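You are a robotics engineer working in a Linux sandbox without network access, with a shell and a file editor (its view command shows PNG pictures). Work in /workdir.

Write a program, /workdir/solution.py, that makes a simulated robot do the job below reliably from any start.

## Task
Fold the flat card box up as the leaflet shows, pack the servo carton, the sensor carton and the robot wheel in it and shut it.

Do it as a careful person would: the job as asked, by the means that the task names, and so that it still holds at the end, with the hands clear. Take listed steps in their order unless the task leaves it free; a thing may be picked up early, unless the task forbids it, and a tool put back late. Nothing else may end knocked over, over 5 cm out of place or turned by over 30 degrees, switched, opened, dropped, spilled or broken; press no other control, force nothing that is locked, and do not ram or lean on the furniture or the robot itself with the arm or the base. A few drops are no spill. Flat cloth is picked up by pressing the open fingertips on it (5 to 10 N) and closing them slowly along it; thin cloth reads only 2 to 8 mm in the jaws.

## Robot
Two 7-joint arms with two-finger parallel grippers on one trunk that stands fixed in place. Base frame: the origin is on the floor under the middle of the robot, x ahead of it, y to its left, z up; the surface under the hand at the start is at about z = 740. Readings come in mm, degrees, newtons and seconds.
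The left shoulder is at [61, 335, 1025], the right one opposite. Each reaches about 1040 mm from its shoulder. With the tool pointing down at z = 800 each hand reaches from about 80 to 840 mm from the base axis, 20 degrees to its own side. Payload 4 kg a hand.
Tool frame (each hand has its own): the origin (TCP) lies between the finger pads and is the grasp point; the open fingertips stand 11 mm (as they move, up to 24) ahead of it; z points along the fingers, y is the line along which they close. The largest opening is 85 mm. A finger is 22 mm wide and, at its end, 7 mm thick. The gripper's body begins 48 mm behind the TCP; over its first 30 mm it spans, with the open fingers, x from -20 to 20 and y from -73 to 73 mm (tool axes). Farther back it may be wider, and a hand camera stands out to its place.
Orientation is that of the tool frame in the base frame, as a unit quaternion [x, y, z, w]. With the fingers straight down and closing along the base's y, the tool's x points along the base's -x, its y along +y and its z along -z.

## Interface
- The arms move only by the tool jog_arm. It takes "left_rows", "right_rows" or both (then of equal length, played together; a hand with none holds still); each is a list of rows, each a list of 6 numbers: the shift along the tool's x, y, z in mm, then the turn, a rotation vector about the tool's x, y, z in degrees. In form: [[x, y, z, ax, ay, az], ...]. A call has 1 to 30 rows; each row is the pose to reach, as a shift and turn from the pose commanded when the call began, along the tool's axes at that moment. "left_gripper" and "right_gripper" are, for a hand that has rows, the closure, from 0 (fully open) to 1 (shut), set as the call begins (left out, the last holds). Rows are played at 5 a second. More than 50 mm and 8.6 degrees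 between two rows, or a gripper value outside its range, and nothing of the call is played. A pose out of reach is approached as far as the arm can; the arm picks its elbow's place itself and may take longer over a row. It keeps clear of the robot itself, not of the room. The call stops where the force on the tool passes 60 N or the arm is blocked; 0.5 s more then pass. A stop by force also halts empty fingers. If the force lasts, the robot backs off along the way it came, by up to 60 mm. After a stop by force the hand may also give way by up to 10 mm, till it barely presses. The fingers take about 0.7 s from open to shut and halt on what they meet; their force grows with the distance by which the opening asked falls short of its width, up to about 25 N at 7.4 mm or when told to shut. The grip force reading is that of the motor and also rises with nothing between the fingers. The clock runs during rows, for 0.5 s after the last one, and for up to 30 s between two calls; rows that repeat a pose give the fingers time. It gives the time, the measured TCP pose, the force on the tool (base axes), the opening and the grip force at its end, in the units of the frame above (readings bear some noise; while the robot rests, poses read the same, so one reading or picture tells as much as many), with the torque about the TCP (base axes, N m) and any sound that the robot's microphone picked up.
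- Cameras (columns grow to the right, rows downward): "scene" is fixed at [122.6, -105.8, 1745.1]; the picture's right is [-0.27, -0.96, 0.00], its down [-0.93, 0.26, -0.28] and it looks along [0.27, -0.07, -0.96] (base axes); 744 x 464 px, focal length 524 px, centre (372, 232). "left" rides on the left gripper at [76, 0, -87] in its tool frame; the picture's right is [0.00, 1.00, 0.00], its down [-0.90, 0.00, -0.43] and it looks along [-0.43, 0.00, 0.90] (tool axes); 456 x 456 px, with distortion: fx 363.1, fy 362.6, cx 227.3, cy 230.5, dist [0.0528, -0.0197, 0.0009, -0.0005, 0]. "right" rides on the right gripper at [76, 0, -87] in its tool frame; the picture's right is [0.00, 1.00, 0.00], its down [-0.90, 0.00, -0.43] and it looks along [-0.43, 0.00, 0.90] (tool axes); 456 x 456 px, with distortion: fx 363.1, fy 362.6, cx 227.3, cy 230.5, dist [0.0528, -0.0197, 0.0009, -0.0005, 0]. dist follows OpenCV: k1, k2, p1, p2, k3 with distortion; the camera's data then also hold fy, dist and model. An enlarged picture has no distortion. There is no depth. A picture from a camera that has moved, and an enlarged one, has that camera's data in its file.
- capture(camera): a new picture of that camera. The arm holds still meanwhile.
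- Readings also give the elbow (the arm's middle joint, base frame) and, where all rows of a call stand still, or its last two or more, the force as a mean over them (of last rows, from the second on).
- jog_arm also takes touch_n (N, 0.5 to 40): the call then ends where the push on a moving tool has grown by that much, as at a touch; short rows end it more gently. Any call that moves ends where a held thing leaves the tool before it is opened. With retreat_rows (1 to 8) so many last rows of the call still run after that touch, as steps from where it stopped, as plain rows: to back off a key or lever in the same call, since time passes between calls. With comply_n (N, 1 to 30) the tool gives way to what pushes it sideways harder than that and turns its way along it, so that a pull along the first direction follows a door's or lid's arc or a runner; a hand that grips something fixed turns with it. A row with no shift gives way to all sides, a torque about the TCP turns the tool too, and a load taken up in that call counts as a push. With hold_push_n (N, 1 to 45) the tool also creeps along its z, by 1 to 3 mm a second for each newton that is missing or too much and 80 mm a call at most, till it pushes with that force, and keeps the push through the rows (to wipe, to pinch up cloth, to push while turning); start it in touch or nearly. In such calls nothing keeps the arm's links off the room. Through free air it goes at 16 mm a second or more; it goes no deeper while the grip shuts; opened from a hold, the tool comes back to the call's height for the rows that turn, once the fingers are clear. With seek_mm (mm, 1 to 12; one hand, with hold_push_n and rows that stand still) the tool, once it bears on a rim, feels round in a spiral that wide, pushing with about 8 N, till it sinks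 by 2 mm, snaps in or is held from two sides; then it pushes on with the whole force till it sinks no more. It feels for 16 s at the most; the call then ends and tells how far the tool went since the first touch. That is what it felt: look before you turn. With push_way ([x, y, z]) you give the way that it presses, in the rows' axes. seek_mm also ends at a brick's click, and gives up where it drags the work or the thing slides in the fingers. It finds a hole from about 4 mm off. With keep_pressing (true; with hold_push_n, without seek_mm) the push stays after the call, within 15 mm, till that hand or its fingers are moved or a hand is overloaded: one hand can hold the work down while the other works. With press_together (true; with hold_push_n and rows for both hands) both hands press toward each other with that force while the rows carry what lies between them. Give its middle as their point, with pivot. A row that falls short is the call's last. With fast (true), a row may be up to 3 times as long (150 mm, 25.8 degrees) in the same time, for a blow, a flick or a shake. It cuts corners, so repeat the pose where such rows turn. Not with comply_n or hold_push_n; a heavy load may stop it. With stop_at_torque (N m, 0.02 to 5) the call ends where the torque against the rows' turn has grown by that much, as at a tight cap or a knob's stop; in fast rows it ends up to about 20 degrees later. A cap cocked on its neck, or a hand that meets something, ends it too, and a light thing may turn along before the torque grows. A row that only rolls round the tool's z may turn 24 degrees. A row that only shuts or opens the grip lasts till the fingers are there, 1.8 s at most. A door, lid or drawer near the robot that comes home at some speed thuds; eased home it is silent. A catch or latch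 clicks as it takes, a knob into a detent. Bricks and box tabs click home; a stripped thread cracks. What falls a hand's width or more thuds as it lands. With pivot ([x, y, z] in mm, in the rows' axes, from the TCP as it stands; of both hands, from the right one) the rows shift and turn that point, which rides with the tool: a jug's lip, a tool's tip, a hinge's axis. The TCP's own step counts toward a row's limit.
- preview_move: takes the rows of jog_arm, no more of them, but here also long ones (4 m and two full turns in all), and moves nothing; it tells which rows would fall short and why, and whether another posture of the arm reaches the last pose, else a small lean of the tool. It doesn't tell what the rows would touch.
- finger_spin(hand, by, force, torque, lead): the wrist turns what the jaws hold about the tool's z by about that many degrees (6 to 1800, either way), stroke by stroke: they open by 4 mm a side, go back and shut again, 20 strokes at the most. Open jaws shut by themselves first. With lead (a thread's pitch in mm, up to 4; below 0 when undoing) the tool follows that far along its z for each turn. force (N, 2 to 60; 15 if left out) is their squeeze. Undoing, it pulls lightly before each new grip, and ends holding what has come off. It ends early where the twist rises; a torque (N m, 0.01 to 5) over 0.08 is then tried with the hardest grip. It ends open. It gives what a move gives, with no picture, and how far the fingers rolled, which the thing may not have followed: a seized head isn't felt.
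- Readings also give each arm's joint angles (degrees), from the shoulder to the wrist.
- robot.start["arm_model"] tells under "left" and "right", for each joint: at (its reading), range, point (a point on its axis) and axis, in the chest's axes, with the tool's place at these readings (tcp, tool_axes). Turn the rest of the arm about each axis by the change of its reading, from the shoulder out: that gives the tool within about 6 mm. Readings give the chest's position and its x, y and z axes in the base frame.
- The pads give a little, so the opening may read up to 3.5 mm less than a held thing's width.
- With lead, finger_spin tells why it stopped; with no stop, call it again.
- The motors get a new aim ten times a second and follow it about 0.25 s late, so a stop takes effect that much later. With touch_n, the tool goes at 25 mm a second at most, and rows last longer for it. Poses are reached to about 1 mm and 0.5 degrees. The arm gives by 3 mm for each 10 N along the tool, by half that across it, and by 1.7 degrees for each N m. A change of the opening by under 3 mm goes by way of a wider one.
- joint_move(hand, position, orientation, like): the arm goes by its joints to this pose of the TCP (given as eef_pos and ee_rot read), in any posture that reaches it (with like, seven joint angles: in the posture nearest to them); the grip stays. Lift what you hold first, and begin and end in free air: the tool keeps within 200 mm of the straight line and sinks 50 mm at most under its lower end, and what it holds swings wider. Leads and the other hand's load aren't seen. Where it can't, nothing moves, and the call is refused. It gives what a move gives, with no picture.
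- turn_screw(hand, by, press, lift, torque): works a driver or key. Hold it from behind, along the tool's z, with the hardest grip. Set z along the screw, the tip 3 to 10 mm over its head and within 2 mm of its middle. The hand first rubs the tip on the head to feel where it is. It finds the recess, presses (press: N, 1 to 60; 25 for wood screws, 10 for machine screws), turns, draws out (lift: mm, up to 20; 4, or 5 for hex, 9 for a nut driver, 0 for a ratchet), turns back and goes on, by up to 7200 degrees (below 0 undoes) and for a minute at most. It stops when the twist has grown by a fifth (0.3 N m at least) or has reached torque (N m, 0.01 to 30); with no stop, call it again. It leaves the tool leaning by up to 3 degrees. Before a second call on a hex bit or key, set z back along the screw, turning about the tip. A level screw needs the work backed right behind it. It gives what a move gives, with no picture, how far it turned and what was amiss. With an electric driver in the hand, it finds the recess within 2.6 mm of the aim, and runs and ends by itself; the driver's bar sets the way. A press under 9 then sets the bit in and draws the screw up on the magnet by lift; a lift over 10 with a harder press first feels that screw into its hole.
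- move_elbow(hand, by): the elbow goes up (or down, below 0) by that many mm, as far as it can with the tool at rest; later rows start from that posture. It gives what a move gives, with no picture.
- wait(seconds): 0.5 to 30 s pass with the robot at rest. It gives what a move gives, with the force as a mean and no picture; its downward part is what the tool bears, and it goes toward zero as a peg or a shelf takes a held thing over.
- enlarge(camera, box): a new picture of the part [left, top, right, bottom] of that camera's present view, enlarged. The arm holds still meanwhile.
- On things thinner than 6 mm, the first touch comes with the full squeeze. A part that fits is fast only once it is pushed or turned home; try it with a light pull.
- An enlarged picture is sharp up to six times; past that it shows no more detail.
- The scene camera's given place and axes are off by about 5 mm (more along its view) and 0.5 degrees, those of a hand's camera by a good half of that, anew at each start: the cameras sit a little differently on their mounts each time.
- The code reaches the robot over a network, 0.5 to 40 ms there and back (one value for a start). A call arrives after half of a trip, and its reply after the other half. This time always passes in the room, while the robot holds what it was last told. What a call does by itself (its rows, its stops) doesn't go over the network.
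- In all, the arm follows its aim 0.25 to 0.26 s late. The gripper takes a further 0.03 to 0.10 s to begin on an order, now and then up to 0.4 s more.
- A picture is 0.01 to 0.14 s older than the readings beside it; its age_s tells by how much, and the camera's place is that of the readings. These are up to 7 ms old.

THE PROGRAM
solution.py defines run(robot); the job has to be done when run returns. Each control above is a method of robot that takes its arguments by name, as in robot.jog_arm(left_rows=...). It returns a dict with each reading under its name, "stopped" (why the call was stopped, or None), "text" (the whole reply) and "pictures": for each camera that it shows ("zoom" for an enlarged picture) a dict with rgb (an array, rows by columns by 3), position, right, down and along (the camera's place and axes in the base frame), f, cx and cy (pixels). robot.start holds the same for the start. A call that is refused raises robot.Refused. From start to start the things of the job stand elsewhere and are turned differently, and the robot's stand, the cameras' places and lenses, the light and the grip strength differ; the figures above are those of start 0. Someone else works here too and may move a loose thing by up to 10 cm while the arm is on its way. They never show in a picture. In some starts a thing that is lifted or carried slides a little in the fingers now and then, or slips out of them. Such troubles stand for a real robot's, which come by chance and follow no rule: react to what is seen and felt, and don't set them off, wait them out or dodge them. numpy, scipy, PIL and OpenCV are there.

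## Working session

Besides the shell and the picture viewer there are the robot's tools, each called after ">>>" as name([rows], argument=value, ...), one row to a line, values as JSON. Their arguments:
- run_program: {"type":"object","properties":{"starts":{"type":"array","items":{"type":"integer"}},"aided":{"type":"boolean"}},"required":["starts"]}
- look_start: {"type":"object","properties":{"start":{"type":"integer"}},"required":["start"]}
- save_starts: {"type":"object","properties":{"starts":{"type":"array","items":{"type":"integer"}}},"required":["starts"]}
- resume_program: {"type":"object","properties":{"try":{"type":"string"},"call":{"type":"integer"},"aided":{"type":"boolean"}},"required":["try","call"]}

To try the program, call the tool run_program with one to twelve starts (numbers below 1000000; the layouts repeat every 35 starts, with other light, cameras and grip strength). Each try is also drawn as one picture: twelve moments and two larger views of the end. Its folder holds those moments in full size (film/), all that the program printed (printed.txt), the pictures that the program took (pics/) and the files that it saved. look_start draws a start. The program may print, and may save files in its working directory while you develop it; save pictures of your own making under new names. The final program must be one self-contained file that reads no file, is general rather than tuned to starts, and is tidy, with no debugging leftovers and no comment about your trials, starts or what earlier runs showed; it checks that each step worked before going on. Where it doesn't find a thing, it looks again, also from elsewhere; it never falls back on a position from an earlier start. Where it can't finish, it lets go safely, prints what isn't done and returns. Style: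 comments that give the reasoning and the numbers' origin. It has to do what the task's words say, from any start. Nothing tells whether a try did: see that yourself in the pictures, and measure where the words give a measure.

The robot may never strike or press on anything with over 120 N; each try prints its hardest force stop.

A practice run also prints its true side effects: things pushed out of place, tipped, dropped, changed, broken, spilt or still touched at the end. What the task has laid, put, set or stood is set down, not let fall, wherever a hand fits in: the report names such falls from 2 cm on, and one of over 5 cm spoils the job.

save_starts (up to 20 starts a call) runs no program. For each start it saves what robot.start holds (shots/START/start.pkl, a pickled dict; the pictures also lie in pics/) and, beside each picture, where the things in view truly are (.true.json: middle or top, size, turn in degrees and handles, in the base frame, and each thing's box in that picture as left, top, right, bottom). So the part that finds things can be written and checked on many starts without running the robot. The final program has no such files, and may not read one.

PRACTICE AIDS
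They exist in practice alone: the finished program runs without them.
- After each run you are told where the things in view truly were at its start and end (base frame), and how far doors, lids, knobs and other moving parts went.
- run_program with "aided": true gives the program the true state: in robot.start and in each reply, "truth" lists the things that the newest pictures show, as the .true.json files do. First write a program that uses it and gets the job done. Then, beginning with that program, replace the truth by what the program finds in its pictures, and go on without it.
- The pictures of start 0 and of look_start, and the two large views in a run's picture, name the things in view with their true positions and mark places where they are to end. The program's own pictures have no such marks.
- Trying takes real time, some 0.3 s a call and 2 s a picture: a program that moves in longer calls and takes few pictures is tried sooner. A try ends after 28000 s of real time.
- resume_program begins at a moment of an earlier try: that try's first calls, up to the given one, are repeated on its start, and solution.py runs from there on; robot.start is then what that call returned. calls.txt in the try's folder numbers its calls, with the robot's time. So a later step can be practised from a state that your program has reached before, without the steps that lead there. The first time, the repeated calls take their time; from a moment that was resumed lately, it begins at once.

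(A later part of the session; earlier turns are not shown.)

```bash
cd /workdir; cat p/c_see.py
```

```text
# ---------------------------------------------------------------- seeing

CELL = 4.0                    # size of a cell of the table map
MAP_CORNER = vec(-100, -900)  # the map covers all that the arms can reach ahead of the robot
MAP_SHAPE = (380, 320)        # rows run along y, columns along x
MAP_POINTS = np.dstack(np.meshgrid(np.arange(MAP_SHAPE[1]), np.arange(MAP_SHAPE[0]))) * CELL + MAP_CORNER


def on_map(polygons):
    """Mask of the map's cells under polygons of the base frame."""
    return filled(MAP_SHAPE, [(polygon[:, :2] - MAP_CORNER) / CELL for polygon in polygons]) > 0


def distance_to(mask):
    """For each cell of the map, the distance to the nearest cell of the mask."""
    return np.minimum(cv2.distanceTransform((~mask).astype(np.uint8), cv2.DIST_L2, 5), 1000) * CELL


def read_map(values, points):
    cells = np.round((np.asarray(points)[..., :2] - MAP_CORNER) / CELL).astype(int)
    return values[np.clip(cells[..., 1], 0, MAP_SHAPE[0] - 1), np.clip(cells[..., 0], 0, MAP_SHAPE[1] - 1)]


class View:
    """One picture, freed of lens distortion and sorted by colour.

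    mount is the camera's error on its mount: a shift along its own axes, then a turn about them.
    The views of a camera share that array, so they all gain when it is corrected.
    """

    def __init__(self, picture, camera, mount):
        self.camera, self.mount = camera, mount
        self.place = np.array(picture["position"], float)
        self.axes = np.array([picture["right"], picture["down"], picture["along"]], float)
        self.lens = np.array([[picture["f"], 0, picture["cx"]],
                              [0, picture.get("fy", picture["f"]), picture["cy"]], [0, 0, 1]], float)
        rgb = np.ascontiguousarray(picture["rgb"])
        if picture.get("dist") is not None:
            rgb = cv2.undistort(rgb, self.lens, np.array(picture["dist"], float))
        self.shape = rgb.shape[:2]
        self.sort_colours(cv2.GaussianBlur(rgb.astype(np.float32), (0, 0), 0.7))

    def sort_colours(self, rgb):
        # Log ratios of the channels do not change with shade, and a colour cast only shifts them,
        # so they are taken relative to the green table. Card then lies at (0.43, 0.22); white, grey
        # and the floor have a second ratio under 0.1; the three parts lie far out on three sides.
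        log = np.log(rgb + 3)
        red, green = log[..., 0] - log[..., 1], log[..., 1] - log[..., 2]
        lit = rgb.max(axis=2) > 30
        greenish = lit & (red - 0.7 * green < -0.22) & (green > -0.05) & (green < 0.35)
        seen = greenish.mean() > 0.01
        red = red - (np.median(red[greenish]) if seen else -0.22)
        green = green - (np.median(green[greenish]) if seen else 0.15)
        self.table = lit & (abs(red) < 0.13) & (abs(green) < 0.15)
        self.card = lit & (red > 0.32) & (red < 0.7) & (green > 0.12) & (green < 0.6) & (red - green < 0.33)
        # How strongly a pixel has each part's colour: 0 is white, at (0.21, -0.1), and from 1 on it is sure.
        self.tints = {"servo carton": (lit & (red < 0.26)) * (-0.1 - green) / 0.28,
                      "sensor carton": (lit & (red > 0.25) & (green > -0.3)) * (red - green - 0.31) / 0.31,
                      WHEEL: (lit & (red > 0.15) & (red < 0.6)) * (green + 0.1) / 0.85}
        # +1 on card, -1 on the table and on other bright things, in between on the blurred border
        # of card and table, and 0 on what is dark, like the fingers, which may hide card.
        bright = rgb.max(axis=2) > 0.6 * np.median(rgb.max(axis=2)[greenish if seen else lit])
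        near = np.ones((5, 5), np.uint8)
        border = lit & (cv2.dilate(self.card.astype(np.uint8), near) & cv2.dilate(self.table.astype(np.uint8), near) > 0)
        self.cardness = np.where(self.card | self.table | border, np.clip((red - 0.23) / 0.18, -1, 1),
                                 -1.0 * bright).astype(np.float32)

    def pose(self, change=0.0):
        """The camera's true place and axes."""
        mount = self.mount + change
        return self.place + mount[:3] @ self.axes, cv2.Rodrigues(np.radians(mount[3:]))[0] @ self.axes

    def project(self, points, change=0.0):
        place, axes = self.pose(change)
        rays = (points - place) @ axes.T @ self.lens.T
        return rays[..., :2] / np.maximum(rays[..., 2:], 1.0)

    def cast(self, pixels, z):
        """Where the rays through these pixels meet a level plane."""
        place, axes = self.pose()
        rays = np.insert(np.asarray(pixels, float), 2, 1, axis=-1) @ np.linalg.inv(self.lens).T @ axes
        return (place + rays * (z - place[2]) / rays[..., 2:])[..., :2]

    @staticmethod
    def read(image, pixels):
        pixels = np.clip(pixels, -99, 9999).astype(np.float32)
        return cv2.remap(image.astype(np.float32), pixels[..., 0], pixels[..., 1], cv2.INTER_LINEAR)

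    def from_above(self, image):
        """An image of this view laid on the map of the table."""
        return self.read(image, self.project(np.insert(MAP_POINTS, 2, TABLE_Z, axis=2)))

    def silhouette(self, outlines):
        return filled(self.shape, [self.project(outline) for outline in outlines])

    def match_edges(self, box, reach):
        """Pair the box's expected silhouette with the card's border against the table.

        Gives the edge samples that were found, their outward normals in the picture, and how far
        along its normal each should lie. reach is how far to search, in pixels.
        """
        pixels = self.project(box.edges())
        at, along = pixels[:, 0], pixels[:, 1] - pixels[:, 0]
        normal = along[:, ::-1] * (1, -1) / (np.linalg.norm(along, axis=1, keepdims=True) + 1e-9)

        def across(image, steps):
            return self.read(image, at[:, None] + normal[:, None] * np.asarray(steps)[:, None])

        # On the silhouette there is card to one side and none for a good way to the other.
        covered = across(self.silhouette(box.outlines()), (-8, -5, -2.5, 2.5, 5, 8)) > 0.5
        outward = (covered[:, 2] & ~covered[:, 3:].any(axis=1)) * 1 - (covered[:, 3] & ~covered[:, :3].any(axis=1))
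        normal = normal * outward[:, None]
        steps = np.arange(-reach - 4, reach + 5)
        profile = across(self.cardness, steps)
        inside = sum(profile[:, k:k + 2 * reach + 1] for k in (0, 1, 2)) / 3
        outside = sum(profile[:, k:k + 2 * reach + 1] for k in (6, 7, 8)) / 3
        crossing = (inside > 0.55) & (outside < -0.55)
        best = np.argmax(np.where(crossing, 100 - abs(steps[4:-4]), 0), axis=1)
        found = np.flatnonzero(crossing.any(axis=1) & (outward != 0))
        # Within the nine pixels round a crossing, the share of card says where the border lies.
        window = np.take_along_axis(profile, best[:, None] + np.arange(9), axis=1)
        high, low = window.max(axis=1), window.min(axis=1)
        border = steps[best] - 0.5 + (window - low[:, None]).sum(axis=1) / (high - low + 1e-6)
        thickness = abs(((pixels[:, 2] - at) * normal).sum(axis=1))
        return found, normal[found], ((at * normal).sum(axis=1) + border - thickness)[found]


def fit_box(box, views, loose=(), calibrate=False):
    """Fit the box's place and the loose angles to the views; with calibrate, the mounts too.

    Gives the share of the expected silhouette's visible border that the fit explains.
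    """
    names = ["x", "y", "yaw", *loose]
    cameras = sorted({view.camera for view in views}) if calibrate else []
    mounts = {view.camera: view.mount for view in views}
    # Weak priors keep what no view shows from drifting; the mounts' are the task's tolerances.
    spread = vec(60, 60, 20, *[15] * len(loose), *[3, 3, 3, 0.3, 0.3, 0.3] * len(cameras))
    moved = np.concatenate([np.zeros(len(names))] + [mounts[camera] for camera in cameras])
    for reach in (30, 20, 12, 7, 4, 4):
        pairs = [(view, *view.match_edges(box, reach)) for view in views]

        def split(step):
            return ({name: box.state[name] + s for name, s in zip(names, step)},
                    dict(zip(cameras, step[len(names):].reshape(-1, 6))))

        def misses(step):
            changes, remount = split(step)
            points = box.edges(changes)[:, 0]
            return np.concatenate([(view.project(points[found], remount.get(view.camera, 0.0)) * normal).sum(axis=1) - goal
                                   for view, found, normal, goal in pairs])

        miss = misses(np.zeros(len(spread)))
        if len(miss) < 20:
            return 0.0
        slope = np.array([(misses(0.01 * unit) - miss) / 0.01 for unit in np.eye(len(spread))]).T
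        step = np.zeros(len(spread))
        for _ in range(8):
            # Far misses are other edges and count less; neighbours err alike, hence the 0.25.
            weight = 0.25 / (1 + ((miss + slope @ step) / (reach / 4)) ** 2)
            step = -np.linalg.solve(slope.T * weight @ slope + np.diag(spread ** -2),
                                    slope.T * weight @ miss + moved / spread ** 2)
        changes, remount = split(step)
        box.state.update(changes)
        for camera, change in remount.items():
            mounts[camera] += change
        moved += step
    close = sum(len(view.match_edges(box, 3)[0]) for view in views)
    return close / max(sum(len(view.match_edges(box, 30)[0]) for view in views), 40)


def agreement(box, views, changes=()):
    """Pixels of card less pixels of table inside the box's silhouette."""
    outlines = box.outlines(changes)
    return sum(float((view.cardness * view.silhouette(outlines)).sum()) for view in views)


def search_box(views, outlines, yaws):
    """The pose at which outlines (box frame) cover most card and least table, and that share."""
    evidence = np.clip(sum(view.from_above(view.cardness) for view in views), -1, 1)
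    radius = int(350 / CELL)  # the flap's corners are farthest from the box's origin
    best = (-np.inf, None)
    for yaw in yaws:
        stamp = filled((2 * radius + 1,) * 2, [placed(o, vec(0, 0, yaw)) / CELL + radius for o in outlines])
        score = cv2.filter2D(evidence, -1, stamp / np.float32(stamp.sum()), borderType=cv2.BORDER_CONSTANT)
        cell = np.unravel_index(np.argmax(score), MAP_SHAPE)
        if score[cell] > best[0]:
            best = (float(score[cell]), vec(*MAP_POINTS[cell], yaw))
    return best[1], best[0]


def part_corners(name, pose):
    """Points whose hull is the coloured part of a carton or of the wheel."""
    length, width, height = PARTS[name]
    if name == WHEEL:
        return np.insert(HUB_RADIUS * heading(np.arange(0, 360, 10)).T + pose[:2], 2, TABLE_Z + height, axis=1)
    base = placed(rectangle(-length / 2, length / 2, -width / 2, width / 2), pose)
    return np.concatenate([np.insert(base, 2, z, axis=1) for z in (TABLE_Z, TABLE_Z + height)])


def spot_part(view, name):
    """Poses (x, y, yaw of the long side) of the blobs that fit this part, each with its misfit."""
    size, tint = PARTS[name], view.tints[name]
    # Glare washes a part out toward white, so paler blobs are tried too if they have a sure core.
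    masks = [cv2.morphologyEx((tint > level).astype(np.uint8), cv2.MORPH_CLOSE, np.ones((7, 7), np.uint8)) for level in (1, 0.5, 0.2)]
    ways = heading(np.arange(0, 360, 7.5))
    spots = []
    for contour in [contour for mask in masks for contour in cv2.findContours(mask, cv2.RETR_LIST, cv2.CHAIN_APPROX_SIMPLE)[0]]:
        area = cv2.contourArea(contour)
        if area < 120 or (filled(view.shape, [contour[:, 0]]) & masks[0]).sum() < 0.1 * area:
            continue
        hull = cv2.convexHull(contour)[:, 0].astype(float)
        middle, (a, b), yaw = cv2.minAreaRect(view.cast(hull, TABLE_Z + size[2]).astype(np.float32))
        if min(a, b) < 22 or max(a, b) > 110:  # plugs and leads have the same colours but are thin
            continue
        extent = (hull @ ways).max(axis=0) + 0.5

        def misses(pose):
            return (view.project(part_corners(name, pose)) @ ways).max(axis=0) - extent

        fit = min((least_squares(misses, (*middle, yaw + quarter), loss="soft_l1") for quarter in (0, 90)),
                  key=lambda result: result.cost)
        pixel = np.linalg.norm(view.place - (*middle, TABLE_Z)) / view.lens[0, 0]
        spots.append((fit.x, float(np.sqrt(np.mean(fit.fun ** 2)) * pixel)))
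    return spots
```

```bash
cd /workdir; cat p/d_arms.py p/e_plan.py
```

```text
# ---------------------------------------------------------------- the arms

TIP = 24.0         # the shut fingertips stand this far ahead of the TCP
TIP_HALF = 11.0    # and are twice this long along the tool's x
OPENING = 85.0
WRIST = 310.0      # the wrist's middle lies this far behind the TCP
REACH = (272, 712)  # span of the wrist from the shoulder: elbow limit and full stretch, less a margin
HOVER = 140.0      # TCP height for the last look at a part; the picture then spans 10 cm round it

# How the arm gives under load, fitted to commanded and measured poses: rad per N mm at each joint,
# mm per N along the tool's axes, and rad per N mm at the tool (the task's 1.7 degrees per N m).
JOINT_GIVE = 1e-6 * vec(0.95, 1.05, 1.0, 0.8, 1.05, 1.6, 0.0)
TOOL_GIVE = vec(0.19, 0.19, 0.29)
TOOL_TWIST = 28.5e-6

# Where a point of the tool is to be, the tool's axes, that point (tool frame), and the force that
# is expected on it there.
Spot = namedtuple("Spot", "place axes point load", defaults=(np.zeros(3), np.zeros(3)))


def fingertips_ahead(width):
    """How far the fingertips stand ahead of the TCP; each finger swings on a link of 57 mm."""
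    return TIP + 57.15 * (np.sqrt(1 - (width / 114.3 - 0.103) ** 2) - 0.9947)


def pointing_down(camera, lean=(0, 0)):
    """Tool axes with the camera on this side, and the top leaning by (x, y) degrees."""
    x = vec(*camera, 0)
    axes = np.column_stack([x, np.cross((0, 0, -1), x), (0, 0, -1)])
    return turn((-lean[1], lean[0], 0), np.hypot(*lean)) @ axes if np.any(lean) else axes


def rotation_between(axes, other):
    """Rotation vector from one set of axes to another, in the axes of the first."""
    return Rotation.from_matrix(axes.T @ other).as_rotvec()


class Hand:
    """One arm: its kinematics, its latest readings, and the pose it was last told to take."""

    def __init__(self, name, start):
        model, chest = start["arm_model"][name], np.array(start["chest position"])
        self.name = name
        self.model_angles, self.limits = np.array(model["at"]), np.array(model["range"])
        self.pivots, self.hinges = np.array(model["point"]) + chest, np.array(model["axis"], float)
        self.model_tool = np.array(model["tcp"]) + chest, Rotation.from_matrix(np.array(model["tool_axes"]).T).as_matrix()
        self.shoulder = self.pivots[1]
        self.read(start)
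        self.aim = self.pose

    def read(self, reply):
        name = self.name
        self.pose = np.array(reply[f"{name}_eef_pos"]), Rotation.from_quat(reply[f"{name}_ee_rot"]).as_matrix()
        self.force = np.array(reply.get(f"{name}_mean force", reply[f"{name}_ft_force"]))
        self.width = reply[f"{name}_gripper_width"]
        self.angles = np.array(reply[f"{name}_joint angles"])

    @property
    def camera_yaw(self):
        return np.degrees(np.arctan2(self.aim[1][1, 0], self.aim[1][0, 0]))

    def forward(self, angles):
        """The tool's place and axes at these joint angles, and the Jacobian there."""
        rotation, shift, pivots, hinges = np.eye(3), np.zeros(3), [], []
        for pivot, hinge, angle in zip(self.pivots, self.hinges, angles - self.model_angles):
            pivots.append(rotation @ pivot + shift)
            hinges.append(rotation @ hinge)
            rotation = rotation @ turn(hinge, angle)
            shift = pivots[-1] - rotation @ pivot
        place = rotation @ self.model_tool[0] + shift
        return place, rotation @ self.model_tool[1], np.vstack([np.cross(hinges, place - pivots).T, np.transpose(hinges)])

    def solve(self, angles, place, axes):
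        """Joint angles for a pose, found from these with the third joint left as it is; or None."""
        scale = vec(1, 1, 1, 300, 300, 300)  # a radian counts as much as 300 mm
        for _ in range(40):
            at, at_axes, jacobian = self.forward(angles)
            error = scale * np.r_[place - at, at_axes @ rotation_between(at_axes, axes)]
            if np.linalg.norm(error) < 0.3:
                return angles
            jacobian = scale[:, None] * jacobian * (np.arange(7) != 2)
            step = np.degrees(jacobian.T @ np.linalg.solve(jacobian @ jacobian.T + 100 * np.eye(6), error))
            angles = angles + step * min(1, 15 / abs(step).max())
        return None

    def posture(self, place, axes):
        """Joint angles with the elbow up and a little outward, which leaves room for the other arm."""
        side = 1 if self.name == "left" else -1
        wrist = place - WRIST * axes[:, 2] - self.shoulder
        swing = np.degrees(np.arctan2(-side * wrist[1], wrist[0]))
        roll = wrap(-np.degrees(np.arctan2(side * axes[1, 0], axes[0, 0])) - swing)
        best = (-np.inf, None)
        for elbow in (-20, -35, -5, -50, 10):
            angles = self.solve(vec(swing + 0.6 * elbow, 40, elbow, 85, -0.6 * elbow, 55, roll), place, axes)
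            if angles is not None:
                angles[6] = wrap(angles[6])
                margin = np.minimum(angles - self.limits[:, 0], self.limits[:, 1] - angles)
                if margin[3] > 0 and np.delete(margin, 3).min() > 15:  # the elbow's bend is not free
                    return angles
                if margin.min() > best[0]:
                    best = (margin.min(), angles)
        return best[1]

    def upright(self, place, camera_yaw):
        """Tool axes pointing down, leaning just enough to keep the wrist within its reach."""
        outward = place[:2] - self.shoulder[:2]
        span, rise = np.linalg.norm(outward), place[2] + WRIST - self.shoulder[2]
        shift = np.clip(span, *np.sqrt(np.maximum(np.square(REACH) - rise ** 2, 0))) - span
        return pointing_down(heading(camera_yaw), outward / span * np.degrees(shift / WRIST))

    def command_for(self, spot):
        """The pose to command so that the tool, giving under the spot's load, comes to the spot."""
        place = spot.place - spot.axes @ spot.point
        if not spot.load.any():
            return place, spot.axes
        angles = self.solve(self.angles, place, spot.axes)
        jacobian = self.forward(self.angles if angles is None else angles)[2]
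        wrench = np.r_[spot.load, np.cross(spot.axes @ spot.point, spot.load)]
        give = jacobian @ (JOINT_GIVE * (jacobian.T @ wrench))
        give += np.r_[spot.axes @ (TOOL_GIVE * (spot.load @ spot.axes)), TOOL_TWIST * wrench[3:]]
        return place - give[:3], Rotation.from_rotvec(-give[3:]).as_matrix() @ spot.axes


class Arms:
    """Moves both hands through spots of the base frame, and takes pictures."""

    def __init__(self, robot):
        self.robot = robot
        self.hands = {name: Hand(name, robot.start) for name in ("left", "right")}
        self.mounts = {camera: np.zeros(6) for camera in self.hands}
        self.heard = ""

    def __getitem__(self, name):
        return self.hands[name]

    def call(self, control, **arguments):
        try:
            reply = getattr(self.robot, control)(**arguments)
        except self.robot.Refused as refusal:
            raise Snag(f"{control} was refused: {refusal}") from None
        if "left_eef_pos" in reply:
            for hand in self.hands.values():
                hand.read(reply)
        self.heard += str(reply.get("heard", ""))
        return reply

    def view(self, camera):
        return View(self.call("capture", camera=camera)["pictures"][camera], camera, self.mounts[camera])

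    def swing(self, name, spot):
        """Go by the joints. Long turns by rows let the posture drift into a joint's limit."""
        hand = self.hands[name]
        place, axes = hand.command_for(spot)
        angles = hand.posture(place, axes)
        if angles is None:
            raise Snag(f"the {name} hand cannot reach {place.round()}")
        reply = self.call("joint_move", hand=name, position=place.tolist(),
                          orientation=Rotation.from_matrix(axes).as_quat().tolist(), like=angles.tolist())
        hand.aim = hand.pose if reply["stopped"] else (place, axes)
        if reply["stopped"]:
            raise Snag(reply["stopped"])

    def move(self, speed=200.0, dwell=0.0, width=None, touch=None, carrying=False, slack=4.0, **ways):
        """Lead each named hand through its list of spots, in step, at up to speed mm/s.

        width is the opening for those hands, slack how far they may fall short where an arm is at
        its limit or would meet the other. Gives True if the move ended early at a touch.
        """
        paths = {name: [self.hands[name].aim] for name in ways}
        for leg in range(max(map(len, ways.values()))):
            ends = {name: self.hands[name].command_for(way[min(leg, len(way) - 1)]) for name, way in ways.items()}
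            legs = {name: (*paths[name][-1], place - paths[name][-1][0], rotation_between(paths[name][-1][1], axes))
                    for name, (place, axes) in ends.items()}
            # Rows come five a second and may turn 8.6 degrees; 6 leaves room to go on after a stop.
            count = max(max(np.linalg.norm(shift) * 5 / speed, np.degrees(np.linalg.norm(spin)) / 6, 1)
                        for _, _, shift, spin in legs.values())
            for share in np.linspace(0, 1, int(np.ceil(count)) + 1)[1:]:
                for name, (place, axes, shift, spin) in legs.items():
                    paths[name].append((place + shift * share, axes @ Rotation.from_rotvec(spin * share).as_matrix()))
        paths = {name: path[1:] + path[-1:] * round(dwell * 5) for name, path in paths.items()}
        options = {} if touch is None else {"touch_n": touch}
        if width is not None:
            options.update({f"{name}_gripper": 1 - width / OPENING for name in ways})
        return self.play(paths, options, carrying, slack)

    def play(self, paths, options, carrying, slack):
        stops = 0
        while any(paths.values()):
            rows = {}
            for name, path in paths.items():
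                place, axes = self.hands[name].aim
                rows[f"{name}_rows"] = [np.r_[(p - place) @ axes, np.degrees(rotation_between(axes, a))].tolist()
                                        for p, a in path[:30]]
            reply = self.call("jog_arm", **rows, **options)
            stop, played = reply["stopped"], 30
            short = {}
            for name, path in paths.items():
                hand, aim = self.hands[name], path[:30][-1]
                short[name] = np.linalg.norm(aim[0] - hand.pose[0]) * (f"{name} hand out of reach" in reply["text"])
                hand.aim = hand.pose if stop or short[name] > 4 else aim
            if not stop and max(short.values()) > slack:
                raise Snag(f"the {max(short, key=short.get)} hand fell short")
            if stop and "as much as was asked" in stop:
                return True
            if stop:
                # Card that slides between open fingers is reported like a dropped thing: go on.
                stops += 1
                if carrying or "left the tool" not in stop or stops > 3:
                    raise Snag(stop)
                row = re.search(r"row (\d+)", stop)
                played = int(row.group(1)) - 1 if row else 0
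            paths = {name: path[played:] for name, path in paths.items()}
        return False

    def stay(self, name, width, dwell=0.2):
        self.move(width=width, dwell=dwell, **{name: [Spot(*self.hands[name].aim)]})

    def lift(self, height):
        """Raise the hands straight up until their TCPs are at least this far over the table."""
        aims = {name: hand.aim for name, hand in self.hands.items()}
        ways = {name: [Spot(vec(*place[:2], TABLE_Z + height), axes)]
                for name, (place, axes) in aims.items() if place[2] < TABLE_Z + height - 2}
        if ways:
            self.move(speed=150, slack=20, **ways)

    def hover(self, **spots):
        """Take both hands, open, to spots well over the table: up, across in step, then round."""
        goals = {name: self.hands[name].command_for(spot) for name, spot in spots.items()}
        away = [name for name, (place, axes) in goals.items() if np.linalg.norm(place - self.hands[name].aim[0]) > 15
                or np.linalg.norm(rotation_between(axes, self.hands[name].aim[1])) > 0.1]
        self.lift(HOVER + 30)
        ways = {}
        for name, (place, _) in goals.items():
            hand = self.hands[name]
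            ways[name] = [Spot(place, hand.upright(place, hand.camera_yaw)) if name in away else Spot(*hand.aim)]
        self.move(width=OPENING, slack=np.inf, **ways)
        for name in away:
            self.swing(name, spots[name])


# ---------------------------------------------------------------- where to work and to set things down

BLANK_MIDDLE = (0.0, 60.0)
BLANK_RIM = np.concatenate([samples[::2, 0, :2] for samples in EDGE_SAMPLES.values()] + FLAT_BLANK)
PANEL_MIDDLES = np.array([(outline.min(axis=0) + outline.max(axis=0)) / 2 for outline in FLAT_BLANK
                          if np.ptp(outline, axis=0).min() > 2 * TIP_HALF])

# Places of the box frame that the folding needs. Wrists: (x, y, height) at each hand's extremes.
WRISTS = {"left": [(165, 0, 334), (-150, -100, 356), (0, -420, 255), (150, 215, 334), (-60, 0, 334),
                   (55, 205, 534), (0, 110, 500)],
          "right": [(-165, 0, 334), (-116, 0, 534), (150, 100, 356), (-150, 215, 334), (0, 350, 334),
                    (0, 295, 277)]}
PRESSED = [(75, 65), (-75, 65), (75, -65), (-75, -65), (0, -120), (55, 215), (-55, 215)]
LIFTED_EDGES = [(144.7, 0), (-144.7, 0), (0, -FRONT_EDGE), (131.7, 215), (-131.7, 215), (0, 332.5)]
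# The far hand's camera reaches 258 mm out, but 100 mm up, where the leaflet has leaned 45 mm back.
HAND_ROOM = [(-215, -45), (-215, 45), (-202, 170), (-202, 260), (-180, -110), (-180, 110), (0, 380)]
FINGER_ROOM = [rectangle(-172, 172, -16, 16), rectangle(-160, 160, 199, 231), rectangle(-16, 16, -222, 360)]

# Outline of the gripper's body and camera in the tool's (x, y), from the task's figures.
HAND_OUTLINE = [(20, 73), (-20, 73), (-20, -73), (20, -73), (-48, 0), (70, 48), (70, -48), (100, 25), (100, -25)]
FINGER_THICKNESS = 13.0
GRASP_SLACK = 14.0  # the jaws open this much wider than a part: five times the error of sight
GRASP_YAWS = (-170, 110)  # the left hand can turn its camera through these without unwinding its wrist


def part_outline(name, pose=(0, 0, 0)):
    length, width, _ = PARTS[name]
    if name == WHEEL:
        return placed(heading(np.arange(0, 360, 20)).T * length / 2, pose)
    return placed(edge_samples(rectangle(-length / 2, length / 2, -width / 2, width / 2), 8.0)[:, 0, :2], pose)


def jaws_outline(name, pose=(0, 0, 0)):
    """What the open fingers cover when they take a part across its width."""
    half = (PARTS[name][1] + GRASP_SLACK) / 2 + FINGER_THICKNESS
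    return placed(rectangle(-TIP_HALF, TIP_HALF, -half, half), pose)


class Table:
    """Maps of the table: how far each cell lies inside its edges, and how far from foreign things."""

    def __init__(self, views, box, parts, shoulders):
        self.shoulders = shoulders
        own = box.outlines() + [np.insert(part_outline(name, pose), 2, TABLE_Z + z, axis=1)
                                for name, pose in parts.items() for z in np.linspace(0, PARTS[name][2], 4)]
        green, bare = np.zeros(MAP_SHAPE, np.uint8), np.zeros(MAP_SHAPE, bool)
        for view in views:
            green |= view.from_above(view.table) > 0.9
            # Shrinking each view's free part keeps thin leads on the map though the views differ a little.
            free = view.table | cv2.dilate(view.silhouette(own), np.ones((13, 13), np.uint8))
            bare |= view.from_above(cv2.erode(free, np.ones((5, 5), np.uint8))) > 0.9
        _, labels, stats, _ = cv2.connectedComponentsWithStats(cv2.morphologyEx(green, cv2.MORPH_OPEN, np.ones((3, 3), np.uint8)))
        cells = MAP_POINTS[(labels > 0) & (stats[labels, cv2.CC_STAT_AREA] > 300)]
        if not len(cells):
            raise Snag("the table is not in sight")
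        top = on_map([cv2.convexHull(cells.astype(np.float32))[:, 0]])  # the hull spans what covers it
        self.inside = distance_to(~top) - distance_to(top)
        foreign = cv2.morphologyEx(((self.inside > 20) & ~bare).astype(np.uint8), cv2.MORPH_OPEN, np.ones((3, 3), np.uint8))
        # A wall with a ledge stands behind the table, so its back 80 mm are out of bounds too.
        back = (self.inside < 80) & (np.gradient(cv2.blur(self.inside, (5, 5)), CELL, axis=1) < -0.6)
        blocked = (foreign > 0) | back
        self.room = distance_to(blocked | (np.linalg.norm(MAP_POINTS, axis=2) < 60))  # with the robot's own column
        # Up to this x the left hand can turn any way: its outline reaches 103 mm from its axis.
        self.aisle = MAP_POINTS[blocked & (MAP_POINTS[..., 1] > -250)][:, 0].min(initial=900) - 110

    def work_flaws(self, poses):
        """By how many mm in all the box at these poses misses what the folding needs."""
        flaws = excess(20 - read_map(self.inside, placed(PRESSED, poses)))
        flaws += excess(5 - read_map(self.room, placed(HAND_ROOM, poses))) * 3
        flaws += excess(20 - read_map(self.room, placed(BLANK_RIM[::12], poses)))
        # A finger lifts an edge from the table's level, so the table's own edge must not be just there.
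        inside = read_map(self.inside, placed(LIFTED_EDGES, poses))
        flaws += excess(np.minimum(14 - inside, inside + 18))
        for name, wrists in WRISTS.items():
            wrists, shoulder = np.array(wrists, float), self.shoulders[name]
            span = np.hypot(np.linalg.norm(placed(wrists[:, :2], poses) - shoulder[:2], axis=-1), TABLE_Z + wrists[:, 2] - shoulder[2])
            flaws += excess(REACH[0] - span) + excess(span - REACH[1])
        return flaws

    def work_places(self):
        """Poses for the box, best first: square to the robot, its floor midway between the shoulders."""
        poses = np.stack(np.meshgrid(np.arange(320, 580, 6.0), np.arange(-60, 90, 6.0), np.arange(140, 221, 4.0)), -1).reshape(-1, 3)
        # The flaws at nearby poses count too, as the blank is slid only to within a few mm.
        flaws = sum(self.work_flaws(poses + (dx, dy, 0)) for dx, dy in ((6, 0), (-6, 0), (0, 6), (0, -6))) / 4
        cost = flaws + 0.3 * abs(poses[:, 2] - 180) + 0.05 * abs(poses[:, 1] - 10) + 0.02 * abs(poses[:, 0] - 400)
        chosen = []
        for pose in poses[np.argsort(cost)[:600]]:
            if all(np.linalg.norm(pose[:2] - other[:2]) > 15 for other in chosen):
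                chosen.append(pose)
        return chosen

    def slide_tips(self, poses):
        """Where the left and the right fingertip best press on the blank to slide it, and their flaws."""
        paths = placed(PANEL_MIDDLES, poses)
        flaws = excess(np.stack([25 - read_map(self.inside, paths).min(axis=0),
                                 100 - read_map(self.room, paths).min(axis=0)], axis=1))
        left, right = (flaws + np.maximum(np.linalg.norm(paths - shoulder[:2], axis=2).max(axis=0) - 690, 0)
                       for shoulder in self.shoulders.values())
        # The hands stay side by side. The table's friction acts at a pressed panel's corners, so
        # fingertips that are close together lack the leverage to turn the blank.
        abreast = (paths[:, :, None, 1] - paths[:, None, :, 1]).min(axis=0)
        apart = np.linalg.norm(PANEL_MIDDLES[:, None] - PANEL_MIDDLES, axis=2)
        flaws = left[:, None] + right + np.maximum(170 - abreast, 0) + 0.05 * np.maximum(380 - apart, 0)
        pair = np.unravel_index(np.argmin(flaws - 0.001 * abreast), flaws.shape)
        return PANEL_MIDDLES[list(pair)], flaws[pair]

    def slide_step(self, pose, goal):
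        """The next stretch of a slide: the poses on it, and the two fingertips' places on the blank."""
        def middle(of):
            return placed([BLANK_MIDDLE], of)[0]

        shift, spin = middle(goal) - middle(pose), wrap(goal[2] - pose[2])
        most = min(1, 40 / max(abs(spin), 1), 250 / max(np.linalg.norm(shift), 1))
        least_room = min(20, read_map(self.room, placed(BLANK_RIM, [pose, goal])).min())
        options = []
        for share in most * vec(1, 0.6, 0.3, 0):
            for detour in range(0 if share else 40, 200, 10):  # toward the robot, away from the leaflet
                along = np.linspace(0, 1, 12)[:, None]
                yaws = pose[2] + spin * share * along
                middles = middle(pose) + (shift * share - (detour, 0)) * along
                poses = np.hstack([placed([np.negative(BLANK_MIDDLE)], np.hstack([middles, yaws]))[:, 0], yaws])
                tips, flaw = self.slide_tips(poses)
                flaw += excess(least_room - read_map(self.room, placed(BLANK_RIM, poses)).min(axis=1))
                options.append((10 * flaw + detour + 200 * (1 - share / most), poses, tips))
        return min(options, key=lambda option: option[0])[1:]

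    def swept(self, pose, goal):
        """Distance to all that the blank passes over on its way, and that the fingers need there."""
        outlines = [placed(outline, goal) for outline in FLAT_BLANK + FINGER_ROOM]
        for _ in range(12):
            poses, _ = self.slide_step(pose, goal)
            outlines += [placed(outline, pose) for pose in poses for outline in FLAT_BLANK]
            pose = poses[-1]
            if np.allclose(pose[:2], goal[:2], atol=1) and abs(wrap(pose[2] - goal[2])) < 1:
                break
        return distance_to(cv2.morphologyEx(on_map(outlines).astype(np.uint8), cv2.MORPH_CLOSE, np.ones((5, 5), np.uint8)) > 0)

    def grasp_flaws(self, name, poses, parts):
        """By how many mm the hand, at a part (x, y, yaw of the camera), comes too near other things."""
        others = distance_to(on_map([part_outline(other, pose) for other, pose in parts.items() if other != name]))
        jaws = jaws_outline(name)
        flaws = excess(12 - read_map(others, placed(np.concatenate([jaws, jaws * (1, 0.75)]), poses)))
        for share in (0, 0.33, 0.67):  # and on its way out to the aisle
            on_way = np.array(poses, float)
            on_way[..., 0] -= share * np.maximum(on_way[..., 0] - self.aisle, 0)
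            flaws += excess(12 - read_map(self.room, placed(HAND_OUTLINE, on_way)))
        return flaws

    def best_grasp(self, name, parts):
        """The camera's yaw for taking a part across its width, and that grasp's flaws."""
        x, y, yaw = parts[name]
        yaws = np.arange(-150.0, 91, 15) if name == WHEEL else wrap(vec(yaw, yaw + 180))
        poses = np.array([(x, y, yaw) for yaw in yaws if GRASP_YAWS[0] <= yaw <= GRASP_YAWS[1]])
        flaws = self.grasp_flaws(name, poses, parts)
        best = np.argmin(flaws + 0.01 * abs(abs(poses[:, 2]) - 90))  # it is packed at a yaw of +-90
        return poses[best, 2], flaws[best]

    def parking(self, name, parts, swept, yaw=0.0):
        """A pose for a part that is clear of the blank and can be taken again, and its flaws."""
        shoulder = self.shoulders["left"]
        cells = MAP_POINTS[::2, ::2][((self.inside > 28) & (swept > 28) & (self.room > 28))[::2, ::2]]
        cells = cells[np.linalg.norm(cells - shoulder[:2], axis=1) < REACH[1] + 30]
        if not len(cells):
            return None, np.inf
        poses = np.concatenate([np.insert(cells, 2, angle, axis=1) for angle in range(-150, 91, 30)])
        taken = distance_to(on_map([outline(other, pose) for other, pose in parts.items() if other != name
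                                    for outline in (part_outline, jaws_outline)]))
        rim = placed(part_outline(name), poses)
        flaws = self.grasp_flaws(name, poses, parts)
        for distances, margin in ((self.inside, 12), (swept, 20), (self.room, 12), (taken, 16)):
            flaws += np.maximum(margin - read_map(distances, rim).min(axis=1), 0) * 2
        # Filling the room from its far left leaves most for the next part. The table's very edge,
        # the arm's full stretch and a long turn from the grasp's yaw are second best.
        span = np.linalg.norm(poses[:, :2] - shoulder[:2], axis=1)
        best = np.argmin(flaws - 0.01 * (poses[:, 0] + poses[:, 1]) + 0.05 * np.maximum(span - 670, 0)
                         + 0.04 * np.maximum(65 - read_map(self.inside, poses), 0) + 0.003 * abs(poses[:, 2] - yaw))
        return poses[best], flaws[best]

    def next_in_the_way(self, parts, swept):
        """Of the parts that the blank or the fingers would meet, the one that is easiest to take."""
        names = [name for name, pose in parts.items() if read_map(swept, part_outline(name, pose)).min() < 12]
        return min(names, key=lambda name: self.best_grasp(name, parts)[1], default=None)

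    def choose_work_place(self, pose, parts):
        """The best of the work places that leave room for the parts."""
        options = []
        for goal in self.work_places()[:8]:
            swept, after, flaws = self.swept(pose, goal), dict(parts), self.work_flaws(goal)
            for _ in parts:
                name = self.next_in_the_way(after, swept)
                if name and flaws < np.inf:
                    after[name], flaw = self.parking(name, after, swept)
                    flaws += flaw
                    if after[name] is None:
                        break
            options.append((flaws + 2 * len(options), goal))
            if flaws < 4:
                break
        return min(options, key=lambda option: option[0])[1]
```

```bash
cd /workdir; cat p/f_scene.py p/g_carry.py p/i_run.py
```

```text
# ---------------------------------------------------------------- keeping track of things

LOOK_HEIGHT = 254.0      # TCP over the table: clear of the open box, and half the blank fills a picture
LOOKOUT_HEIGHT = 410.0   # from here two pictures cover the table's width
# (hand, x, y, yaw of its camera). Each camera looks from two sides, which shows its mount's error.
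LOOKOUTS = [("right", 330, -300, 180), ("left", 330, 150, 180), ("right", 450, -350, -90), ("left", 450, 130, 90)]
MORE_LOOKOUTS = [("left", 480, 150, 0), ("left", 420, 100, -90), ("left", 400, 0, 180)]
GOOD_FIT = 0.6     # least share of the box's border that a fit must explain
PART_MISFIT = 4.5  # a part's blob fits within 3.5 mm, other things of its colour are off by 6 or more


class Scene:
    """What is known of the table, the box and the parts, and the looks that keep it up to date."""

    def __init__(self, arms):
        self.arms = arms
        self.box = self.table = None
        self.parts = {}

    def look_from(self, name, x, y, yaw):
        self.arms.swing(name, Spot(vec(x, y, TABLE_Z + LOOKOUT_HEIGHT), pointing_down(heading(yaw))))
        self.arms.stay(name, width=OPENING)
        return self.arms.view(name)

    def survey(self):
        """Find the blank and the parts, and map the table."""
        views = [self.look_from(*lookout) for lookout in LOOKOUTS]
        for lookout in [None] + MORE_LOOKOUTS:
            if lookout:
                views.append(self.look_from(*lookout))
            self.box = Box(search_box(views, FLAT_BLANK, range(-180, 180, 3))[0])
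            if fit_box(self.box, views, calibrate=True) > GOOD_FIT and self.note_parts(views) == set(PARTS):
                shoulders = {name: hand.shoulder for name, hand in self.arms.hands.items()}
                self.table = Table(views, self.box, self.parts, shoulders)
                return
        raise Snag("the blank or a part is not in sight")

    def note_parts(self, views):
        """Take up the poses of the parts that these views show, and give their names."""
        seen = set()
        for name in PARTS:
            spots = [spot for view in views for spot in spot_part(view, name)]
            pose, misfit = min(spots, key=lambda spot: spot[1], default=(None, np.inf))
            if misfit < PART_MISFIT:
                self.parts[name] = pose
                seen.add(name)
        return seen

    def search_part(self, name):
        for lookout in LOOKOUTS[1::2] + MORE_LOOKOUTS:
            if name in self.note_parts([self.look_from(*lookout)]):
                return
        raise Snag(f"the {name} is not in sight")

    def look(self, *goals):
        """Measure the box's place, and the creases named in goals, from where the hands are.

        Each goal is a set of angles that has just been worked toward; how far it has come is
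        judged first, since a fit only finds what is near its start.
        """
        box, views = self.box, [self.arms.view(name) for name in self.arms.hands]
        known = dict(box.state)

        def measure():
            for _ in range(3):  # the angles are judged anew if the box turns out to have moved
                before = box.pose
                for goal in goals:
                    stages = {share: {name: known[name] + share * (angle - known[name]) for name, angle in goal.items()}
                              for share in np.linspace(1, 0, 11)}
                    # Card hidden against card shows no difference; a little weight then favours the goal.
                    box.state.update(stages[max(stages, key=lambda share: agreement(box, views, stages[share]) + 150 * share)])
                quality = fit_box(box, views, list(dict.fromkeys(name for goal in goals for name in goal)))
                if abs((box.pose - before) * (1, 1, 3)).max() < 4:
                    break
            return quality > GOOD_FIT

        def search():
            box.state.update(known, x=0, y=0, yaw=0)
            pose, _ = search_box(views, [outline[:, :2] for outline in box.outlines()], known["yaw"] + np.arange(-60, 61, 3))
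            box.state.update(zip(("x", "y", "yaw"), pose))
            return measure()

        if not (measure() or search()):
            views += [self.look_from(*lookout) for lookout in LOOKOUTS]
            if not search():
                box.state.update(known)
                raise Snag("the box is not in sight")
        self.note_parts(views)
        return views


# ---------------------------------------------------------------- carrying the parts

GRIP_HEIGHT = 29.0  # TCP over what a part lies on: the fingertips stay 7 mm above that
CARRY_CLEARANCE = 35.0  # a part is carried just over the others, so a slip is only a short fall
# Places on the box's floor. The wings come down at x = +-80 and the flap at y = -68, and there has
# to be room for a finger on both sides of each part.
SLOTS = {"servo carton": (-34, -30), "sensor carton": (38, -28), WHEEL: (0, 38)}


class Carrier:
    """The left hand's work with the parts. A grasp is a pose (x, y, yaw of the hand's camera)."""

    def __init__(self, scene):
        self.scene, self.arms, self.hand = scene, scene.arms, scene.arms["left"]

    def at(self, grasp, height):
        place = vec(grasp[0], grasp[1], TABLE_Z + height)
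        return Spot(place, self.hand.upright(place, grasp[2]))

    def here(self):
        return vec(*self.hand.aim[0][:2], self.hand.camera_yaw)

    def in_aisle(self, grasp):
        """The hand comes to things beside the leaflet straight from the front, and leaves so too."""
        return vec(min(grasp[0], self.scene.table.aisle), *grasp[1:])

    def withdraw(self):
        self.arms.lift(HOVER)
        self.arms.move(left=[self.at(self.in_aisle(self.here()), LOOK_HEIGHT)])

    def sees(self, name):
        self.arms.stay("left", width=OPENING)
        return name in self.scene.note_parts([self.arms.view("left")])

    def holds(self, name):
        return abs(self.hand.width - PARTS[name][1]) < 5  # the pads give by up to 3.5 mm

    def planned_grasp(self, name):
        return vec(*self.scene.parts[name][:2], self.scene.table.best_grasp(name, self.scene.parts)[0])

    def approach(self, name):
        """Come over a part and see it there, since it may have been moved; gives the grasp."""
        for _ in range(3):
            grasp = self.planned_grasp(name)
            self.withdraw()
            if self.arms["right"].aim[0][1] > grasp[1] - 180:  # the other hand would be in the way
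                self.scene.look_from(*LOOKOUTS[2])
            self.arms.swing("left", self.at(self.in_aisle(grasp), LOOK_HEIGHT))
            self.arms.move(width=OPENING, left=[self.at(grasp, HOVER)])
            if not self.sees(name):
                self.withdraw()
                self.scene.search_part(name)
                continue
            x, y, yaw = self.scene.parts[name]
            twist = 0 if name == WHEEL else wrap(2 * (yaw - grasp[2])) / 2
            if np.hypot(x - grasp[0], y - grasp[1]) < 20 and abs(twist) < 15:
                return vec(x, y, grasp[2] + twist)
        raise Snag(f"the {name} is not where it was seen")

    def take(self, name, grasp):
        self.arms.move(width=PARTS[name][1] + GRASP_SLACK, left=[self.at(grasp, GRIP_HEIGHT + 40)])
        if self.arms.move(touch=4, left=[self.at(grasp, GRIP_HEIGHT)]):
            raise Snag(f"the fingers met something beside the {name}")
        self.arms.stay("left", width=0, dwell=0.8)
        if not self.holds(name):
            raise Snag(f"the fingers missed the {name}")

    def carry(self, name, start, goal):
        corners = [start, self.in_aisle(start), self.in_aisle(goal), goal]
        route = np.concatenate([np.linspace(a, b, int(np.ceil(np.linalg.norm((b - a) * (1, 1, 5)) / 30)) + 1)[1:]
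                                for a, b in zip(corners, corners[1:])])
        route = np.vstack([start, route])
        # Within 90 mm of raised card the part goes 14 mm over it, which allows for some sliding.
        edges = self.scene.box.edges()[:, 0]
        near = np.linalg.norm(route[:, None, :2] - edges[:, :2], axis=2) < 90
        clearance = np.maximum(np.where(near, edges[:, 2] - TABLE_Z + 14, 0).max(axis=1), CARRY_CLEARANCE)
        self.arms.move(speed=160, carrying=True, left=[self.at(grasp, GRIP_HEIGHT + z) for grasp, z in zip(route, clearance)])
        if not self.holds(name):
            raise Snag(f"the {name} has slipped out")

    def set_down(self, name, grasp):
        self.arms.move(touch=3, carrying=True, left=[self.at(grasp, GRIP_HEIGHT - 6)])
        if self.hand.pose[0][2] > TABLE_Z + GRIP_HEIGHT + 18:
            raise Snag(f"the {name} has met something on its way down")

    def bring(self, name, choose_goal):
        """Take a part and set it down at choose_goal(grasp); if that fails, put it back."""
        try:
            grasp = self.approach(name)
            goal = choose_goal(grasp)
            self.take(name, grasp)
            try:
                self.carry(name, grasp, goal)
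                self.set_down(name, goal)
            except Snag:
                if self.holds(name):
                    self.carry(name, vec(*self.here()[:2], goal[2] + wrap(self.here()[2] - goal[2])), grasp)
                    self.set_down(name, grasp)
                raise
        finally:
            self.arms.stay("left", width=min(max(self.hand.width, PARTS[name][1]) + 10, OPENING), dwell=0.4)
            self.arms.lift(HOVER)
            seen = self.sees(name)
            self.withdraw()
        if not seen or np.linalg.norm(self.scene.parts[name][:2] - goal[:2]) > 12:
            raise Snag(f"the {name} does not lie where it should")

    def park(self, name, swept):
        def choose_goal(grasp):
            goal, _ = self.scene.table.parking(name, self.scene.parts, swept, grasp[2])
            if goal is None:
                raise Snag(f"there is no room for the {name}")
            return goal

        self.bring(name, choose_goal)

    def pack(self, name):
        """The fingers close across the box, so a carton's long side lies from front to back."""
        def choose_goal(grasp):
            yaws = wrap(self.scene.box.pose[2] + vec(90, -90))
            yaw = min(yaws, key=lambda yaw: abs(yaw - grasp[2]) + 360 * (yaw > GRASP_YAWS[1]))
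            return vec(*placed([SLOTS[name]], self.scene.box.pose)[0], yaw)

        self.bring(name, choose_goal)


# ---------------------------------------------------------------- the job

GOES = 4  # at each step


def place_blank(scene, carrier, folder):
    """Bring the blank to where it can be folded, and the parts out of its way."""
    table = scene.table
    goal = table.choose_work_place(scene.box.pose, scene.parts)
    for _ in range(18):  # a half turn takes five slides, and each part may have to move
        pose = scene.box.pose
        swept = table.swept(pose, goal)
        name = table.next_in_the_way(scene.parts, swept)
        if name:
            carrier.park(name, swept)
        elif np.linalg.norm(pose[:2] - goal[:2]) > 8 or abs(wrap(pose[2] - goal[2])) > 3:
            folder.slide(*table.slide_step(pose, goal))
        else:
            folder.calibrate()
            if np.linalg.norm(scene.box.pose[:2] - goal[:2]) < 15:
                return
    raise Snag("the blank does not come to its place")


def persist(what, step):
    """Try a step until it works; gives False if it never does."""
    for _ in range(GOES):
        try:
            step()
            return True
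        except Snag as snag:
            print(f"Trying to {what}: {snag}.")
    return False


def run(robot):
    arms = Arms(robot)
    scene = Scene(arms)
    carrier, folder = Carrier(scene), Folder(scene)
    steps = [("find the blank and the parts", scene.survey),
             ("place the blank", partial(place_blank, scene, carrier, folder)),
             ("fold the sides up", folder.fold_sides),
             ("fold the ears in", folder.fold_ears),
             ("square the sides", folder.square_sides),
             ("roll the front wall over", folder.roll_front),
             ("lock the inner wall", folder.lock_front),
             ("raise the back wall", folder.raise_back),
             ("fold the wings in", folder.fold_wings),
             ("fold the flap in", folder.fold_flap),
             ("set the tray on its floor", folder.lower_tray),
             *[(f"pack the {name}", partial(carrier.pack, name)) for name in PARTS],
             ("shut the lid", folder.shut_lid)]
    while steps and persist(*steps[0]):
        steps.pop(0)
    persist("take the hands away", partial(arms.lift, HOVER))
    print("Not done: " + "; ".join(what for what, _ in steps) + "." if steps else "The box is folded, packed and shut.")
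```

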